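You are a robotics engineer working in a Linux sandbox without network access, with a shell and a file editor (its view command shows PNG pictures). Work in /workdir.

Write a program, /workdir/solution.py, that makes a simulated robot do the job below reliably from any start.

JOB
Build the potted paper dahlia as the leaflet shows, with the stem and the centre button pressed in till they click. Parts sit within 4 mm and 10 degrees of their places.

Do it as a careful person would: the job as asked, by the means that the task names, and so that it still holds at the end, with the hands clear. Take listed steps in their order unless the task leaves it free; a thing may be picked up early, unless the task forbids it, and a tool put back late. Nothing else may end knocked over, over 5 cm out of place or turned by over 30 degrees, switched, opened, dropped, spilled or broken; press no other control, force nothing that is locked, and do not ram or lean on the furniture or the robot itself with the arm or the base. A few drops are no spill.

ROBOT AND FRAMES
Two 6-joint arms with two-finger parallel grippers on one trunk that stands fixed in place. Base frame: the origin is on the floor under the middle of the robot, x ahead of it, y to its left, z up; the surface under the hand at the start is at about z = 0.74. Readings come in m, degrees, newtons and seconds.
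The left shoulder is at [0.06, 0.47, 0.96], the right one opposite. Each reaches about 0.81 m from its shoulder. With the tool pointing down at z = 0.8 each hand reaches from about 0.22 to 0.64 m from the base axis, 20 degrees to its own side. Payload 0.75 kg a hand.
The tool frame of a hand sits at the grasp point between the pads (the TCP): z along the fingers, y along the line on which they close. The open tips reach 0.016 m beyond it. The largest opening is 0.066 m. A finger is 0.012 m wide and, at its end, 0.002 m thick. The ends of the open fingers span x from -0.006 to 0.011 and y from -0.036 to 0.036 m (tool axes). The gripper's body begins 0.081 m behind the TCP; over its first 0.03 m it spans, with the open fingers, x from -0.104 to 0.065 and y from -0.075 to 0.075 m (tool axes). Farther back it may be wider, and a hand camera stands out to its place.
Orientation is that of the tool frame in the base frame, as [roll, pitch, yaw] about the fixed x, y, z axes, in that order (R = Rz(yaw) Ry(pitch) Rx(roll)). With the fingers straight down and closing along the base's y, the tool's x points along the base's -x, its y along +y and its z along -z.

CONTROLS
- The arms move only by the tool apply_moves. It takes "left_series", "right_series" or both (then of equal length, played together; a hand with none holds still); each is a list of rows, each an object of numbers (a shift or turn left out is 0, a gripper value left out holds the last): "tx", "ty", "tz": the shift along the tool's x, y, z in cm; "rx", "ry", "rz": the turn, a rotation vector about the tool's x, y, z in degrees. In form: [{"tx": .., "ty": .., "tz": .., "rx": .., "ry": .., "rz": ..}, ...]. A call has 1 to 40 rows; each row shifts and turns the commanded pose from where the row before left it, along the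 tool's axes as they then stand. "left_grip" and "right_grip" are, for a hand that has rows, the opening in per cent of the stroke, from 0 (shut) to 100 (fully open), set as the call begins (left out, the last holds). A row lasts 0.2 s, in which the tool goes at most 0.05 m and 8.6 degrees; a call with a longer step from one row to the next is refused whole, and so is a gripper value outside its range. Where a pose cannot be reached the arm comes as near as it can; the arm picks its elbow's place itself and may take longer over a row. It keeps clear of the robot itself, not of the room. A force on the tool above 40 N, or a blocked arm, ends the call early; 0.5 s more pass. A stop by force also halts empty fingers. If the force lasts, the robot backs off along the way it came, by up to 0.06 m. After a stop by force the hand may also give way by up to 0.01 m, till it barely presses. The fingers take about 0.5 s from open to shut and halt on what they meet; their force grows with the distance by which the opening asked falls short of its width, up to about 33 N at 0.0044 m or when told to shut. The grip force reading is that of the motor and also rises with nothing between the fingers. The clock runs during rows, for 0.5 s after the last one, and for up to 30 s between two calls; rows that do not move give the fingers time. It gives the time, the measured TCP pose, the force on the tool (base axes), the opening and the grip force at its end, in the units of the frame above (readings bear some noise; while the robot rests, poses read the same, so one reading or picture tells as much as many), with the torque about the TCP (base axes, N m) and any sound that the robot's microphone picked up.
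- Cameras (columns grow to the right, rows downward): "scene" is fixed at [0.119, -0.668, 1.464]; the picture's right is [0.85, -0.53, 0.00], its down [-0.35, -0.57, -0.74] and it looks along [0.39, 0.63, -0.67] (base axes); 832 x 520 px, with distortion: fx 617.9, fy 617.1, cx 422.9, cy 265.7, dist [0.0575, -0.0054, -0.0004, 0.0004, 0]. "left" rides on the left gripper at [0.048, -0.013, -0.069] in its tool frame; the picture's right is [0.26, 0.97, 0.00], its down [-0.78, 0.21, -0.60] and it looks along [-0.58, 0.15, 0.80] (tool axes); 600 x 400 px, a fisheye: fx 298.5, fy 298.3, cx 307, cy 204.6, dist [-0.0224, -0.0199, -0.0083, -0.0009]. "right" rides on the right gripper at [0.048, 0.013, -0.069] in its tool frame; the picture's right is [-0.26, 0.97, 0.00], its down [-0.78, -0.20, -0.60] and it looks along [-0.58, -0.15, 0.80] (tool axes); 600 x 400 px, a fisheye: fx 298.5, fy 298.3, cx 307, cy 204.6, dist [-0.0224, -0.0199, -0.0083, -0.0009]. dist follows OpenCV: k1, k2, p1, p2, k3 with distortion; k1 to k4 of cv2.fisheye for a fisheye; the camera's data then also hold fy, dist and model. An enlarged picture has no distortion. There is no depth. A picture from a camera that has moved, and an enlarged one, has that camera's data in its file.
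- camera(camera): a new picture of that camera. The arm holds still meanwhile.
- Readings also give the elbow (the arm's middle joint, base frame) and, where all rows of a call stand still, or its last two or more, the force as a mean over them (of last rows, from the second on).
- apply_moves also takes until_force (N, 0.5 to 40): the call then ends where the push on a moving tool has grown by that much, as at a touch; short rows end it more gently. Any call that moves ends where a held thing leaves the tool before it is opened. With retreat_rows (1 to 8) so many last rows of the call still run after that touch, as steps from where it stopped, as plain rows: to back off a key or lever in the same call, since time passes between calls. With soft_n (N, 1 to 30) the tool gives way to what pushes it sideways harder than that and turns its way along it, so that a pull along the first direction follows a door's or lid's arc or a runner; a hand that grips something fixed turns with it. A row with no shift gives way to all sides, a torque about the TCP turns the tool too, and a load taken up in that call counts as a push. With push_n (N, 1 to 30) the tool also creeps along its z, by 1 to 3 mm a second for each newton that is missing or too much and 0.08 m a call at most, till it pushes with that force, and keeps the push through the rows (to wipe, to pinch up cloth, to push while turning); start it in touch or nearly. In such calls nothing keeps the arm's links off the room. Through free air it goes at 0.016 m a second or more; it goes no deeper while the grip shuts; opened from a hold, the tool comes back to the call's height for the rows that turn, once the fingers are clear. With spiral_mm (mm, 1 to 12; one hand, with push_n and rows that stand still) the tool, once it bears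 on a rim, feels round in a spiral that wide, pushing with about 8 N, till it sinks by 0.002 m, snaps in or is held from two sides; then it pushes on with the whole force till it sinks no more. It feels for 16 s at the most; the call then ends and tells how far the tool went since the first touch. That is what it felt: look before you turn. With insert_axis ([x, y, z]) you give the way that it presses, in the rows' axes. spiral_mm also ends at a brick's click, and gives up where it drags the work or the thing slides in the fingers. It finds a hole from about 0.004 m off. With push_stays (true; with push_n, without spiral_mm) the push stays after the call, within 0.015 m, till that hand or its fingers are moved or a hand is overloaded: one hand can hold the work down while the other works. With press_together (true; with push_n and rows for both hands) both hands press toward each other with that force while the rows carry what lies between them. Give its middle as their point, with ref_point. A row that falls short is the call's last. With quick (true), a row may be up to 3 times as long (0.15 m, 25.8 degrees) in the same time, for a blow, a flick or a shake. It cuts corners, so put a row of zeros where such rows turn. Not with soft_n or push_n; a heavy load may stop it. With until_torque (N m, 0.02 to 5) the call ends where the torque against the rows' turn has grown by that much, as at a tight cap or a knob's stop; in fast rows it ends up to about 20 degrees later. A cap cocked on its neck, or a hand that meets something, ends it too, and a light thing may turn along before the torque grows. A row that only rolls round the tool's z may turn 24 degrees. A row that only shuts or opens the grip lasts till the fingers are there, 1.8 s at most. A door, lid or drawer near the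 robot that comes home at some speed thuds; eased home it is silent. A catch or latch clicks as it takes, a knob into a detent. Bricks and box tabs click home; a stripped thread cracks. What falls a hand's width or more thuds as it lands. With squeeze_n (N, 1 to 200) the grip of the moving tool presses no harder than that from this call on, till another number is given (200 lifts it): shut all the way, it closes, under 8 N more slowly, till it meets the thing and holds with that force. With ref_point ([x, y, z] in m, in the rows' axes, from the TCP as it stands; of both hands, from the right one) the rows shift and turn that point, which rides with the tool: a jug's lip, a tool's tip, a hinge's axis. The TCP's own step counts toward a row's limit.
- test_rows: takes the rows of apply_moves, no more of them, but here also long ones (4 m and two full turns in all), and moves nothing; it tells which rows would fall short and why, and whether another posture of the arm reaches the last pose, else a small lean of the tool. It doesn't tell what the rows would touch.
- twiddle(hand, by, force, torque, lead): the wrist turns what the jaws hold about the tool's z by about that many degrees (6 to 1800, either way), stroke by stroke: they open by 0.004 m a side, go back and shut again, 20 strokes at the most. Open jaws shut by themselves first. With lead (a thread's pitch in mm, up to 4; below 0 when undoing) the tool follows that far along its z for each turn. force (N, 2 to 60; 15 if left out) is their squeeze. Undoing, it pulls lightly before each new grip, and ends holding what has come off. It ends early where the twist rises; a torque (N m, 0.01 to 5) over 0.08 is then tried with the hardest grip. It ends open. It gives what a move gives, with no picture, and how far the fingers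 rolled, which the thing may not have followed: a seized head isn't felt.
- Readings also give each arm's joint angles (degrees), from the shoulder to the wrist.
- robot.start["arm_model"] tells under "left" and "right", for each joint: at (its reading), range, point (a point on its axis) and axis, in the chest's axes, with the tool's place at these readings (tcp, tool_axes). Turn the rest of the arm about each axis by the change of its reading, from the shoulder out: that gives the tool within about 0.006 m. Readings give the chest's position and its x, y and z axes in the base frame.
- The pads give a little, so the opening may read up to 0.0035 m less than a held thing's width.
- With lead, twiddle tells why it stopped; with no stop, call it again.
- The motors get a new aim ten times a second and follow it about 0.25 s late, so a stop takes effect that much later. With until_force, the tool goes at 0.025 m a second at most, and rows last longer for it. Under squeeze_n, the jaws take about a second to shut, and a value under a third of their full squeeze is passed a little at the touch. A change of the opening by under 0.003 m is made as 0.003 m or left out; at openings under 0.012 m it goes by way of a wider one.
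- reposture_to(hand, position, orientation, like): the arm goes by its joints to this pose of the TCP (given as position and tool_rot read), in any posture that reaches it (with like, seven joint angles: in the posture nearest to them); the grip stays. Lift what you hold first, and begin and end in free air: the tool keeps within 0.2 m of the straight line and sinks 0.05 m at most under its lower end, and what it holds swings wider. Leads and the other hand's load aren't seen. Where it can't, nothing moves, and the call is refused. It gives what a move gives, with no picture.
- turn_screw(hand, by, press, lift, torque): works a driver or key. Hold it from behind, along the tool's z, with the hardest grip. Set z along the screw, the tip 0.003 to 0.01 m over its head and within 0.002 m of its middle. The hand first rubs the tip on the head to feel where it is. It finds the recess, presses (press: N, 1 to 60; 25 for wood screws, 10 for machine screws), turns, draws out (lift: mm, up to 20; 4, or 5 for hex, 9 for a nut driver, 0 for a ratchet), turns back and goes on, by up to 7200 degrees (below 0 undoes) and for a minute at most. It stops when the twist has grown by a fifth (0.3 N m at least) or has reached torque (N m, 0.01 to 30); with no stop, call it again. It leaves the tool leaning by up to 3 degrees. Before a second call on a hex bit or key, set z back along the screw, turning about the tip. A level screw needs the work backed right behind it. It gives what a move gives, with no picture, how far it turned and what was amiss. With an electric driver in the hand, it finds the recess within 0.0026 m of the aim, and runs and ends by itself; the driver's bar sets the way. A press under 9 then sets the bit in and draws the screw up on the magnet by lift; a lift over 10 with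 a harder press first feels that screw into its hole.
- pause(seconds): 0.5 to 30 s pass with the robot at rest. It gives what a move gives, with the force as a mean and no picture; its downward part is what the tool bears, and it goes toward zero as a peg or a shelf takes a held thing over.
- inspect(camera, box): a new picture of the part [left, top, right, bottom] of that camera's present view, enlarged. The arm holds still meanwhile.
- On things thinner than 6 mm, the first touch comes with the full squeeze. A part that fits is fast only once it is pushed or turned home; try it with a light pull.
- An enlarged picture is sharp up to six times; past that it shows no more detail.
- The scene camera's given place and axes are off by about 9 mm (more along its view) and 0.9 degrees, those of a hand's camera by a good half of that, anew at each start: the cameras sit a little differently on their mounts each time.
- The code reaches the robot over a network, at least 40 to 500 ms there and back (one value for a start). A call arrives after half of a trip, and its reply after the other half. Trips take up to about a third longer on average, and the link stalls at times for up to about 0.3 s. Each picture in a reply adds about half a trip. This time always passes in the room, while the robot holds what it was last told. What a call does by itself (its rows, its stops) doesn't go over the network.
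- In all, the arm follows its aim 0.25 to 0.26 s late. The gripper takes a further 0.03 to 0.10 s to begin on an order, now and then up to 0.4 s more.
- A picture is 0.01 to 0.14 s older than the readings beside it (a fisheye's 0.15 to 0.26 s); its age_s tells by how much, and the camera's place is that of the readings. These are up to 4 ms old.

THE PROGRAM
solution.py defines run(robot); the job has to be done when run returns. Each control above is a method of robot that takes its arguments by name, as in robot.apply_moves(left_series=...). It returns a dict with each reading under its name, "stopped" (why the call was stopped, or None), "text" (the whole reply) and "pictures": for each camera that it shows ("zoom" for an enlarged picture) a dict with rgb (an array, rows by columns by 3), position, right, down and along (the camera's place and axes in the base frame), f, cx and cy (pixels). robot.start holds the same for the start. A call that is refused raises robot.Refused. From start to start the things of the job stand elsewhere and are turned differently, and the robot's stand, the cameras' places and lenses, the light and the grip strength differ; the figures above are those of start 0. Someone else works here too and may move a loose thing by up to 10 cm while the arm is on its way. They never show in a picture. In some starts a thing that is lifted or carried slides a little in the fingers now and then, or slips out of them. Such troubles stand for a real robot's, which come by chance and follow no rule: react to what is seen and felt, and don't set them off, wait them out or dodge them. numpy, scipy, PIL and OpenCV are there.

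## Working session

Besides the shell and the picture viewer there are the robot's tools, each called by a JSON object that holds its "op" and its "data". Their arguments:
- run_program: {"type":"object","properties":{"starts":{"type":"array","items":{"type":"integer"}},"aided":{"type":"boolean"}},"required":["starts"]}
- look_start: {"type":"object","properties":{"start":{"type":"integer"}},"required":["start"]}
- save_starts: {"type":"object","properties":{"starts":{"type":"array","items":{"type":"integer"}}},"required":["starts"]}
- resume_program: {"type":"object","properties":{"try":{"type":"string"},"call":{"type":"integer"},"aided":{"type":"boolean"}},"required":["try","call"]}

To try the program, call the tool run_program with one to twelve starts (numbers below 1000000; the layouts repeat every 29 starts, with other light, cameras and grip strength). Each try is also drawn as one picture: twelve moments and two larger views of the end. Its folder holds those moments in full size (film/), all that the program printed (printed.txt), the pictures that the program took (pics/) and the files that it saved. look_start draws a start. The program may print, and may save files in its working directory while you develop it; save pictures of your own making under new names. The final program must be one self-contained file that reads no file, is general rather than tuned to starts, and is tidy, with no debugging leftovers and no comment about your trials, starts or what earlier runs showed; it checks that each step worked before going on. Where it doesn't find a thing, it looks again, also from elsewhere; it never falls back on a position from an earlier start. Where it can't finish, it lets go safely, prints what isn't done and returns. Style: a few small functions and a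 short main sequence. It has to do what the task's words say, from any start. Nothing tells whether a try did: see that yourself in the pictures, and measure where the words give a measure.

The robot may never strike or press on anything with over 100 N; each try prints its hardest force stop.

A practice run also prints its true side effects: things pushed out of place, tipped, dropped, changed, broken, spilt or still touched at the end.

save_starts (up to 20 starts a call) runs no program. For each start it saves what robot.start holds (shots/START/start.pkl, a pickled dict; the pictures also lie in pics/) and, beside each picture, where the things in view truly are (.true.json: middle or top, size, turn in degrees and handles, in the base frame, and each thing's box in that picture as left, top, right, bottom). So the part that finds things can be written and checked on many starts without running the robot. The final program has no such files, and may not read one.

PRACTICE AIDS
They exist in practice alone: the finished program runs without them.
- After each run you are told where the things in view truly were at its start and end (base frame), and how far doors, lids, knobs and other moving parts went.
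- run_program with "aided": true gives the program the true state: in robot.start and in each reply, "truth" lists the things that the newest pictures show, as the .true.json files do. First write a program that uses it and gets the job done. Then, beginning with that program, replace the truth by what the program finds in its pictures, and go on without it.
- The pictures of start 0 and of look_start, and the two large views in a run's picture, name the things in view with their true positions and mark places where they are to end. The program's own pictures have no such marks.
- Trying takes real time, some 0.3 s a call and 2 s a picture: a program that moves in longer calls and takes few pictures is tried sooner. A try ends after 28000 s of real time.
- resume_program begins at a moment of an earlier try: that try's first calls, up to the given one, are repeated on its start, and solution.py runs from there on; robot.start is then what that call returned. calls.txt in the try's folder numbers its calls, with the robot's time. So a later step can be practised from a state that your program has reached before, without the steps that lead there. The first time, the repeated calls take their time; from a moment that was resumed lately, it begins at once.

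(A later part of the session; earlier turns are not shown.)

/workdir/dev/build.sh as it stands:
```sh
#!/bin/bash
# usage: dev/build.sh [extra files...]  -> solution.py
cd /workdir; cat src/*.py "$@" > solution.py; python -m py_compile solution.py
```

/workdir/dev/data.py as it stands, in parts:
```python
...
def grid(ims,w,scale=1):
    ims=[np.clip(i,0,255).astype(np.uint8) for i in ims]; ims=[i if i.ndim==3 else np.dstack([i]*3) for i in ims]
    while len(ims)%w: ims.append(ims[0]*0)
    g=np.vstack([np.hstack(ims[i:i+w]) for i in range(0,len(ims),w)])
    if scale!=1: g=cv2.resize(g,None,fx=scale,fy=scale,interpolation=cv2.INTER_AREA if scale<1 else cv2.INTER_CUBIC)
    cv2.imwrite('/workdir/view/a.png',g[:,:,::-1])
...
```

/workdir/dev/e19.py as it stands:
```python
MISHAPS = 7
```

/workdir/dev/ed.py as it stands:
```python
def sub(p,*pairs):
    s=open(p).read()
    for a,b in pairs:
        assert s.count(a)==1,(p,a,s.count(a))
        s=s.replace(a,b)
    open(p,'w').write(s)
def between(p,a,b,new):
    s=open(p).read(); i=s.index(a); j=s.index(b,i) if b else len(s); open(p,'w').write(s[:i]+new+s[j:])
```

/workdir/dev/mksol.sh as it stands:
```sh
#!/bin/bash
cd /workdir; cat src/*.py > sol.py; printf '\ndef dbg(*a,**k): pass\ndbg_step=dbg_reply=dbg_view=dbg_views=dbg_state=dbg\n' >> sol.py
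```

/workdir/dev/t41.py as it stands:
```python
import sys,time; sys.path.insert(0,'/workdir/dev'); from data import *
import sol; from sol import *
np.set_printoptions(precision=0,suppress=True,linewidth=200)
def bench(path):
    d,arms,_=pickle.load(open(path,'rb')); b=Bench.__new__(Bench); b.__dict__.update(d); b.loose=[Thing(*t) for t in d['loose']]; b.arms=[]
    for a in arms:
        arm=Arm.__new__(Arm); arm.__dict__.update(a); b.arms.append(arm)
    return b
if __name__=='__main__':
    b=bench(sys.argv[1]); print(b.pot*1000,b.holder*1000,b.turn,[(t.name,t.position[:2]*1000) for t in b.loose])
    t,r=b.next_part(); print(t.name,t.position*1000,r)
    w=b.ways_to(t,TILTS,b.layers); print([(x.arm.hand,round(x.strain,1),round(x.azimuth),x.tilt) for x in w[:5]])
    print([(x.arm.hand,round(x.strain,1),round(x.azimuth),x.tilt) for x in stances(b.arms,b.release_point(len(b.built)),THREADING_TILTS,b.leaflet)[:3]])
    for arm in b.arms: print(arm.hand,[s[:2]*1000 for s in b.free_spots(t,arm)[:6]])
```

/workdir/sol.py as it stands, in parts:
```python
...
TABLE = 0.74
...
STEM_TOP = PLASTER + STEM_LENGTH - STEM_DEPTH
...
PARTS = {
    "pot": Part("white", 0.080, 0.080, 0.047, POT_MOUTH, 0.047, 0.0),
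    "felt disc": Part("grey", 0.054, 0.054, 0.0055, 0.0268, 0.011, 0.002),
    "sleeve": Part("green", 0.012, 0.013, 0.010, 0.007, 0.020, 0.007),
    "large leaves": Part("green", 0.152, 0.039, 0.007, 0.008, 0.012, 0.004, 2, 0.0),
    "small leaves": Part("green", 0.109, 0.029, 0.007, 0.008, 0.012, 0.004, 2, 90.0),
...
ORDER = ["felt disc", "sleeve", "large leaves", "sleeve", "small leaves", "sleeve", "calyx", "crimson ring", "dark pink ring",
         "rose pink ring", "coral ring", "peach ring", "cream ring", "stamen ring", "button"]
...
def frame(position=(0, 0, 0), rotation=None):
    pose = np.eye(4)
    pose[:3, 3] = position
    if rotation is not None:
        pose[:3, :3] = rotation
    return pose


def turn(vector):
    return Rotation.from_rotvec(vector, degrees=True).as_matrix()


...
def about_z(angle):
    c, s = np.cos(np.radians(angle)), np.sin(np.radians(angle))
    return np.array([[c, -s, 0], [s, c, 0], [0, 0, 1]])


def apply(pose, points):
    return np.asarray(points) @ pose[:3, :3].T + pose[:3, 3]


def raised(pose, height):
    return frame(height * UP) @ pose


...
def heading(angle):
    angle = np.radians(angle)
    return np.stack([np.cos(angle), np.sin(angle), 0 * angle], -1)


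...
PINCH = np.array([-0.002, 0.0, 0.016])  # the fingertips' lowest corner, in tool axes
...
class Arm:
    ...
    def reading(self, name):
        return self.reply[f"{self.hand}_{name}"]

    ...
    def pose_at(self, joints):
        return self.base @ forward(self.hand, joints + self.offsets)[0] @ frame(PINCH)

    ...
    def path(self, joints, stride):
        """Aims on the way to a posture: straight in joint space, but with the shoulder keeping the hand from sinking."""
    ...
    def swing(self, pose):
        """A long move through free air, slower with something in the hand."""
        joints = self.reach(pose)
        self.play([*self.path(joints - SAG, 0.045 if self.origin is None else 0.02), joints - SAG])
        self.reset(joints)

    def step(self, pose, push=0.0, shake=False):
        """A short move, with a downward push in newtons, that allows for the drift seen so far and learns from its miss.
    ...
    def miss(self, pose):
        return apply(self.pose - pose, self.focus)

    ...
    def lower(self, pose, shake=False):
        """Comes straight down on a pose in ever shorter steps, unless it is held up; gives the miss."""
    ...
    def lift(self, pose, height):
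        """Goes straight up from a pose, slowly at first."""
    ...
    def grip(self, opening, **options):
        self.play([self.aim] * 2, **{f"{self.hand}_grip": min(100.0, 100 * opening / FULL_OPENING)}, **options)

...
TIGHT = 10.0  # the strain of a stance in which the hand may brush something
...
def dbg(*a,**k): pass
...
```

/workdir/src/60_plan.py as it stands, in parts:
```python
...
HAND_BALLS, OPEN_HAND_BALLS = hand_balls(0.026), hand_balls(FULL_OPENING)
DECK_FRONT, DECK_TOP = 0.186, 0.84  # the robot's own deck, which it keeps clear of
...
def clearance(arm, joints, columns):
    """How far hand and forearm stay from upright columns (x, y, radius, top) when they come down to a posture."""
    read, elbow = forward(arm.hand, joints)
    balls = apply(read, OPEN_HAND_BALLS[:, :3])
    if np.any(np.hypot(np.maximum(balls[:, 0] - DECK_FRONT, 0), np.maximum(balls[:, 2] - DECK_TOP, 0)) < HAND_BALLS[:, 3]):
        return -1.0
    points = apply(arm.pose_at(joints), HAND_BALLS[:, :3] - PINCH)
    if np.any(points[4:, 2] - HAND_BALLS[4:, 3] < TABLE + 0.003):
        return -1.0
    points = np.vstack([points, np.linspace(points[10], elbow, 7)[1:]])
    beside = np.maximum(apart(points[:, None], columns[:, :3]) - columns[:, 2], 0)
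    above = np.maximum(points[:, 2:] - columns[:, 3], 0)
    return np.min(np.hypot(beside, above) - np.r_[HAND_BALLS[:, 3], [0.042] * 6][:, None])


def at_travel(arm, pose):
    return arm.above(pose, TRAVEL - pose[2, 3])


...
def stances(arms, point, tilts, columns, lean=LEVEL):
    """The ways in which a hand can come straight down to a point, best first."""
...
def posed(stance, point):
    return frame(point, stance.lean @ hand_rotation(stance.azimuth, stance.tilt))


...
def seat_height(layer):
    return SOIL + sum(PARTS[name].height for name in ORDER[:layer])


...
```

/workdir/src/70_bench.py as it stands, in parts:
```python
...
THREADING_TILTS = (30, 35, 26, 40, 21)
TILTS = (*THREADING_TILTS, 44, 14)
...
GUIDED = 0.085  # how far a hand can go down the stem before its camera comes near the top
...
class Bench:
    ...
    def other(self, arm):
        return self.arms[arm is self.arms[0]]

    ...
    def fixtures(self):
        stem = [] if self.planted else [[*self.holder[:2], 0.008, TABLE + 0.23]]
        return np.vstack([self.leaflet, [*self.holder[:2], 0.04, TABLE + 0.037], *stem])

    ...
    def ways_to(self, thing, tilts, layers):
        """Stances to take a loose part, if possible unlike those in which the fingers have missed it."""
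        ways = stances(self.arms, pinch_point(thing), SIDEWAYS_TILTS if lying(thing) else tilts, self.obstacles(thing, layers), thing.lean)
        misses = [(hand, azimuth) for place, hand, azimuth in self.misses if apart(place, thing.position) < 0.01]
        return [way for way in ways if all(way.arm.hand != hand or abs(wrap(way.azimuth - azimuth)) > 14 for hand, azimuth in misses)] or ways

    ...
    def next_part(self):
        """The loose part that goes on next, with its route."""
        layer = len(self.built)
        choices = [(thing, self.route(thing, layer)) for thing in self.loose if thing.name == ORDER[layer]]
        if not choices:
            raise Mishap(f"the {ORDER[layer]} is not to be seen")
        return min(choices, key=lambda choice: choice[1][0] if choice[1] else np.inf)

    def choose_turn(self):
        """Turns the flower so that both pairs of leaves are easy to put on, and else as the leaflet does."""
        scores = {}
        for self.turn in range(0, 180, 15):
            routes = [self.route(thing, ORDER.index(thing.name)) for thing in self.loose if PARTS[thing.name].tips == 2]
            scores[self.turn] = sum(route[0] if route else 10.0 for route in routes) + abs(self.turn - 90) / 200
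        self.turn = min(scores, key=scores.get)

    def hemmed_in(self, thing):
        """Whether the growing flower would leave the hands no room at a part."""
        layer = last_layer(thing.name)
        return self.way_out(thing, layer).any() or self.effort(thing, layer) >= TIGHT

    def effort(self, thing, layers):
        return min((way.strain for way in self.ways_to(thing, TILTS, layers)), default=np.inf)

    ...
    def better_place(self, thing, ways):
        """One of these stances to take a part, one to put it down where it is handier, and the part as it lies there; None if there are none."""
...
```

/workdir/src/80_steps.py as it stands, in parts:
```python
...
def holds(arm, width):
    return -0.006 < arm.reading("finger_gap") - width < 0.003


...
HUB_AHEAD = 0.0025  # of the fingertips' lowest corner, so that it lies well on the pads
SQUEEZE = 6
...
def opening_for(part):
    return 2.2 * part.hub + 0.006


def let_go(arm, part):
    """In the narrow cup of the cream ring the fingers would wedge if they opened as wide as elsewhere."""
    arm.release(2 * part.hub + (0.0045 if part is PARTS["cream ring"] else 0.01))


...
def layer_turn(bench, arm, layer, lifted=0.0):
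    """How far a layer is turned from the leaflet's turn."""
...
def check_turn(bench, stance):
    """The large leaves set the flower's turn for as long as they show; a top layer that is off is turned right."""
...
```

```bash
cd /workdir && awk '$1>1545 && $1<1570' runs/034_start30/steps.txt | sed 's/  */ /g' | cut -c1-110; grep -v '^   ' runs/034_start30/out.txt | sed 's/array//g; s/  */ /g' | cut -c1-150 | awk '$1>1850 && $1<2080' | grep -E 'seated|turned|===|MISHAP'; python - <<'E'
import sys; sys.path.insert(0,'dev')
from data import *
grid([cv2.imread(f'runs/034_start30/v/{n}_seated.png')[:,:,::-1] for n in ('119','120','141')],3,0.7)
E
```

```text
1549.0 l 992.4 [ 1.09 -0.7 -14.14] [0.79 0.59 0.05] [4.7, -6.6, 1.1] 0.024
1550.2 l 975.9 [ 0.48 -0.06 -8.29] [ 0.99 0.64 -0.14] [2.3, -4.5, 1.2] 0.024
1551.4 l 964.9 [ 0.52 0.32 -5.85] [ 0.79 0.58 -0.02] [4.4, -5.8, -0.1] 0.024
1552.6 l 957.5 [ 0.87 0.3 -1.35] [0.66 0.41 0.03] [3.7, -4.1, 1.1] 0.024
1553.8 l 952.5 [0.84 0.84 0.72] [0.61 0.22 0.44] [2.6, -2.6, 1.3] 0.024
1555.0 l 949.2 [0.01 0.18 0.13] [ 0.55 0.33 -0.01] [2.5, -4.2, 1.5] 0.024
1556.2 l 947.0 [-0.09 0.79 -0.24] [0.47 0.36 0.25] [3.4, -4.3, 1.5] 0.024
1557.4 l 945.3 [-0.16 0.46 1.37] [0.36 0.28 0.3 ] [0.1, 0.2, 0.9] 0.024
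1558.7 l 943.6 [-0.04 -0.47 2.88] [0.34 0.18 0. ] [2.0, -3.0, 0.9] 0.024
1559.8 l 942.5 [0.22 0.15 2.01] [ 0.29 -0.01 0.21] [1.3, -1.3, 1.2] 0.024
1562.3 l 948.2 [-1.08 -0.36 -1.63] [ 0.32 0.23 -0.26] [-0.5, 0.6, -2.5] 0.016
1563.1 l 950.2 [-1.51 -0.91 -3.14] [ 0.26 0.35 -0.51] [0.2, 0.6, -3.0] 0.016
1568.4 l 967.9 [-0.56 -0.12 -0.42] [-0.07 0.21 0.14] [-1.9, 3.0, -3.0] 0.0133
1569.4 l 973.9 [-0.77 0.02 -1.12] [0.1 0.2 0.14] [-1.4, 1.6, -2.4] 0.0133
1856 MISHAP the left arm was stopped
1951 === thread cream ring left -86.77 30 -85.92 30 0.2746 0.125
1976 181_seated name peach ring turn 59.5 off -9.21 T TRUE peach [457 21 945] yaw -175.0 tilt 0
2004 182_seated name peach ring turn 59.5 off -8.104 T TRUE peach [456 22 948] yaw -175.0 tilt 0
2012 turned (np.float64(-18.928168859545387), 30) 0.0161 [ 0.56 -1.03 1.53]
2030 184_seated name peach ring turn 59.5 off -2.008 T TRUE peach [457 21 945] yaw -167.0 tilt 0
```

View /workdir/view/a.png

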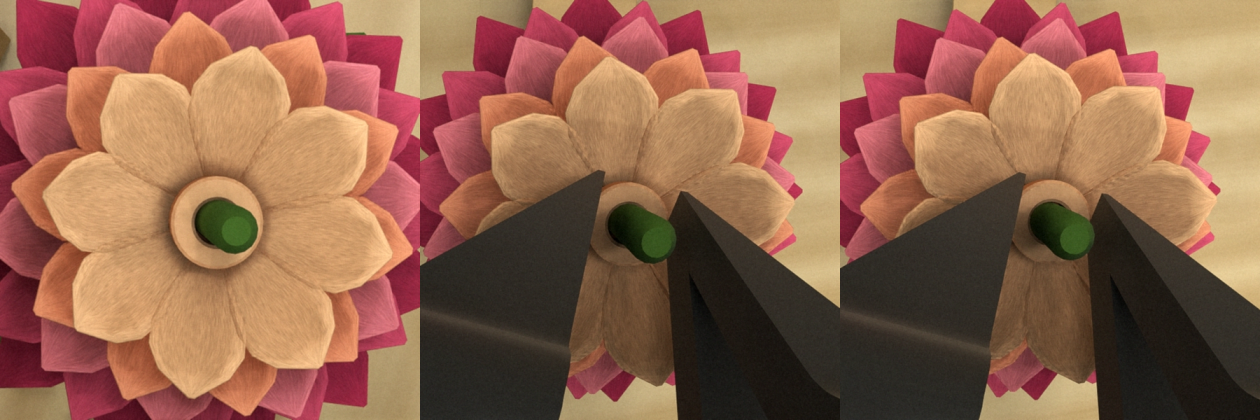

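```bash
cd /workdir && python - <<'E'
import sys; sys.path.insert(0,'dev')
from ed import *
between('src/80_steps.py', "def turn_layer(", "def check_turn(", '''def twist(bench, arm, layer):
    """Lifts the layer that the hand holds on the stem a little, and sets it down again in the leaflet's turn."""
    start = arm.pose
    arm.lift(start, 0.005)
    off = layer_turn(bench, arm, layer, (arm.pose - start)[2, 3])
    for angle in np.linspace(0, off, 2 + int(abs(off) / 3))[1:]:
        end = frame(bench.pot, about_z(-angle)) @ frame(-bench.pot) @ start
        arm.step(raised(end, 0.005))
    arm.lower(raised(end, 0.002), shake=True)
    dbg('turned', arm.reading('finger_gap'), arm.miss(end) * 1000)


def turn_layer(bench, arm, layer):
    """Takes the top layer by its hub again, from the side if it lies far below the stem's tip, and turns it right."""
    part, columns = PARTS[ORDER[layer]], np.vstack([bench.fixtures(), *map(footprint, bench.loose)])
    point = np.r_[bench.pot[:2], seat_height(layer) + part.pinch + 0.001]
    deep = point[2] < STEM_TOP - GUIDED - 0.005
    ways = stances([arm], point, (55, 62) if deep else THREADING_TILTS, columns)
    ways = [way for way in ways if sum(other.tilt == way.tilt and abs(other.azimuth - way.azimuth) < 20 for other in ways) > 12] or ways
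    if ways:
        grasp = posed(ways[0], point - (0 if deep else HUB_AHEAD) * heading(ways[0].azimuth))
        arm.swing(at_travel(arm, grasp))
        arm.grip(opening_for(part) + 0.006 * deep)
        arm.lower(grasp, shake=True)
        arm.grip(0.0, squeeze_n=2 * SQUEEZE)
        dbg('regrip', ways[0][2:4], arm.reading('finger_gap'), arm.miss(grasp) * 1000)
        if holds(arm, 2 * part.hub):
            with suppress(Mishap):  # a layer that slips stays on the stem and is looked at again
                twist(bench, arm, layer)
        let_go(arm, part)


''')
E
for d in runs/033_* runs/034_*; do echo -n "${d#runs/} thud=$(grep -c 'left the tool.*thud' $d/out.txt) other=$(grep 'left the tool' $d/out.txt | grep -vc thud) turned=$(grep -c ' turned' $d/out.txt) shifted=$(grep -c ' shifted' $d/out.txt) t=$(tail -1 $d/out.txt | cut -d' ' -f1) | "; grep MISHAP $d/out.txt | cut -d' ' -f3- | sort | uniq -c | tr -s ' ' | tr '\n' ';'; echo; done
```

```text
033_start29 thud=0 other=1 turned=6 shifted=0 t=2449 |  1 the left arm was stopped;
033_start31 thud=0 other=1 turned=4 shifted=0 t=3150 |  1 the felt disc is not in its place; 1 the fingers missed the cream ring; 1 the left arm was stopped; 1 the stem's top is not in its place;
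033_start33 thud=0 other=0 turned=0 shifted=0 t=1974 |  1 the stamen ring is not in its place;
033_start35 thud=0 other=0 turned=1 shifted=0 t=1920 | 
033_start36 thud=0 other=0 turned=4 shifted=0 t=2408 | 
033_start37 thud=0 other=0 turned=1 shifted=0 t=2004 |  1 the sleeve is not in its place;
033_start41 thud=0 other=0 turned=0 shifted=0 t=1788 |  1 the rose pink ring is not in its place;
033_start42 thud=1 other=0 turned=0 shifted=0 t=2350 |  1 the left arm was stopped;
034_start30 thud=0 other=3 turned=1 shifted=2 t=2274 |  3 the left arm was stopped;
034_start32 thud=0 other=0 turned=5 shifted=3 t=2403 | 
034_start38 thud=0 other=0 turned=1 shifted=0 t=1903 | 
034_start39 thud=0 other=0 turned=0 shifted=3 t=2008 | 
034_start40 thud=0 other=0 turned=3 shifted=1 t=1798 | 
034_start43 thud=0 other=0 turned=1 shifted=1 t=2395 |  1 the rose pink ring is not in its place;
034_start44 thud=3 other=0 turned=4 shifted=1 t=3561 |  2 the left arm was stopped; 1 the right arm was stopped;
034_start45 thud=0 other=0 turned=3 shifted=0 t=2866 |  1 a part does not go on the stem; 1 the calyx is not in its place;
034_start46 thud=0 other=0 turned=3 shifted=1 t=2053 | 
034_start47 thud=0 other=0 turned=3 shifted=0 t=2086 |  1 the sleeve is not in its place;
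034_start48 thud=0 other=0 turned=0 shifted=0 t=1223 |  7 the fingers missed the felt disc;
```

```bash
cd /workdir && dev/mksol.sh && cat > dev/t46.py <<'E'
import sys; sys.path.insert(0,'/workdir/dev')
from t41 import *
def shift(b,th,o):
    r=b.better_place(th,b.ways_to(th,TILTS,b.layers))
    if r: b.loose=[r[2] if x is th else x for x in b.loose]; o.append('%s@%s %s%d s%.1f>%s'%(th.name,b.layers,r[0].arm.hand[0],r[0].tilt,r[0].strain,r[2].position[:2]*1000))
    else: o.append(f'FAIL {th.name}@{b.layers}')
    return r
def dry(b):
    o=[]; b.misses=[]; b.choose_turn()
    for b.planted in (False,True):
        for th in list(b.loose):
            if b.hemmed_in(th) and (b.planted or b.effort(th, 0) > max(TIGHT, b.effort(th, None))): shift(b,th,o)
    for n in ORDER:
        th,r=b.next_part()
        if not r and shift(b,th,o): th,r=b.next_part()
        if not r: o.append('NO '+n)
        elif r[0]>3.5 or th.position[0]<0.23: o.append(f'{n} {r[0]:.1f} {r[1].arm.hand[0]} az{r[1].azimuth:.0f} t{r[1].tilt}')
        b.built.append(n); b.loose=[x for x in b.loose if x is not th]
    return o
if __name__=='__main__':
  for d in sys.argv[1:]:
    b=bench(d+'/state_surveyed.pkl'); t=time.time()
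    if b.built or b.planted: print(d,'not at start'); continue
    o=dry(b); print(d[5:],'%.0fs'%(time.time()-t),'; '.join(o),flush=True)
E
(python dev/t46.py runs/034_start48 runs/034_start32 runs/033_start41 runs/034_start40 > /tmp/a.txt 2>&1 &  python dev/t46.py runs/033_start29 runs/034_start46 runs/034_start38 runs/033_start35 > /tmp/b.txt 2>&1; wait); cat /tmp/a.txt /tmp/b.txt
```

```text
runs/034_start48 not at start
034_start32 56s stamen ring@0 r40 s1.5>[235.  50.]; felt disc 0.6 l az-130 t30
runs/033_start41 not at start
034_start40 55s 
runs/033_start29 not at start
034_start46 53s peach ring@0 r35 s0.9>[ 335. -150.]
034_start38 60s sleeve@0 r30 s1.1>[ 560. -250.]; sleeve@0 r30 s0.7>[ 435. -225.]
033_start35 45s 
```

```bash
cd /workdir && python - <<'E'
import sys; sys.path.insert(0,'/workdir/dev')
from t46 import *
for d in ('runs/034_start48','runs/033_start41'):
    b=bench(d+'/state_planted.pkl'); b.planted=False; print(d,'; '.join(dry(b)),flush=True)
E
```

```text
runs/034_start48 stamen ring@0 r30 s1.9>[260.  25.]; felt disc 0.6 r az145 t30; calyx 1.7 l az-153 t30
runs/033_start41 calyx 0.6 r az141 t30
```

```bash
cd /workdir && python - <<'E'
import sys; sys.path.insert(0,'dev')
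from ed import *
between('src/60_plan.py', "    balls = apply(read, OPEN_HAND_BALLS", "    points = np.vstack([points, np.linspace", '''    balls, points = apply(read, OPEN_HAND_BALLS[:, :3]), apply(arm.pose_at(joints), HAND_BALLS[:, :3] - PINCH)
    deck = np.min(np.hypot(np.maximum(balls[:, 0] - DECK_FRONT, 0), np.maximum(balls[:, 2] - DECK_TOP, 0)) - HAND_BALLS[:, 3])
    if deck < 0 or np.any(points[4:, 2] - HAND_BALLS[4:, 3] < TABLE + 0.003):
        return -1.0
''')
sub('src/60_plan.py', ("    return np.min(np.hypot(beside, above) - np.r_[HAND_BALLS[:, 3], [0.042] * 6][:, None])", "    return min(deck + 0.012, np.min(np.hypot(beside, above) - np.r_[HAND_BALLS[:, 3], [0.042] * 6][:, None]))"))
E
dev/mksol.sh; python - <<'E'
import sys; sys.path.insert(0,'/workdir/dev')
from t46 import *
for d in ('runs/034_start48',):
    b=bench(d+'/state_planted.pkl'); b.planted=False; print(d,'; '.join(dry(b)),flush=True)
E
dev/build.sh dev/dbg.py dev/e19.py
```

```text
runs/034_start48 stamen ring@0 r30 s1.9>[260.  25.]; felt disc 1.1 r az154 t30; calyx 1.7 l az-153 t30
```

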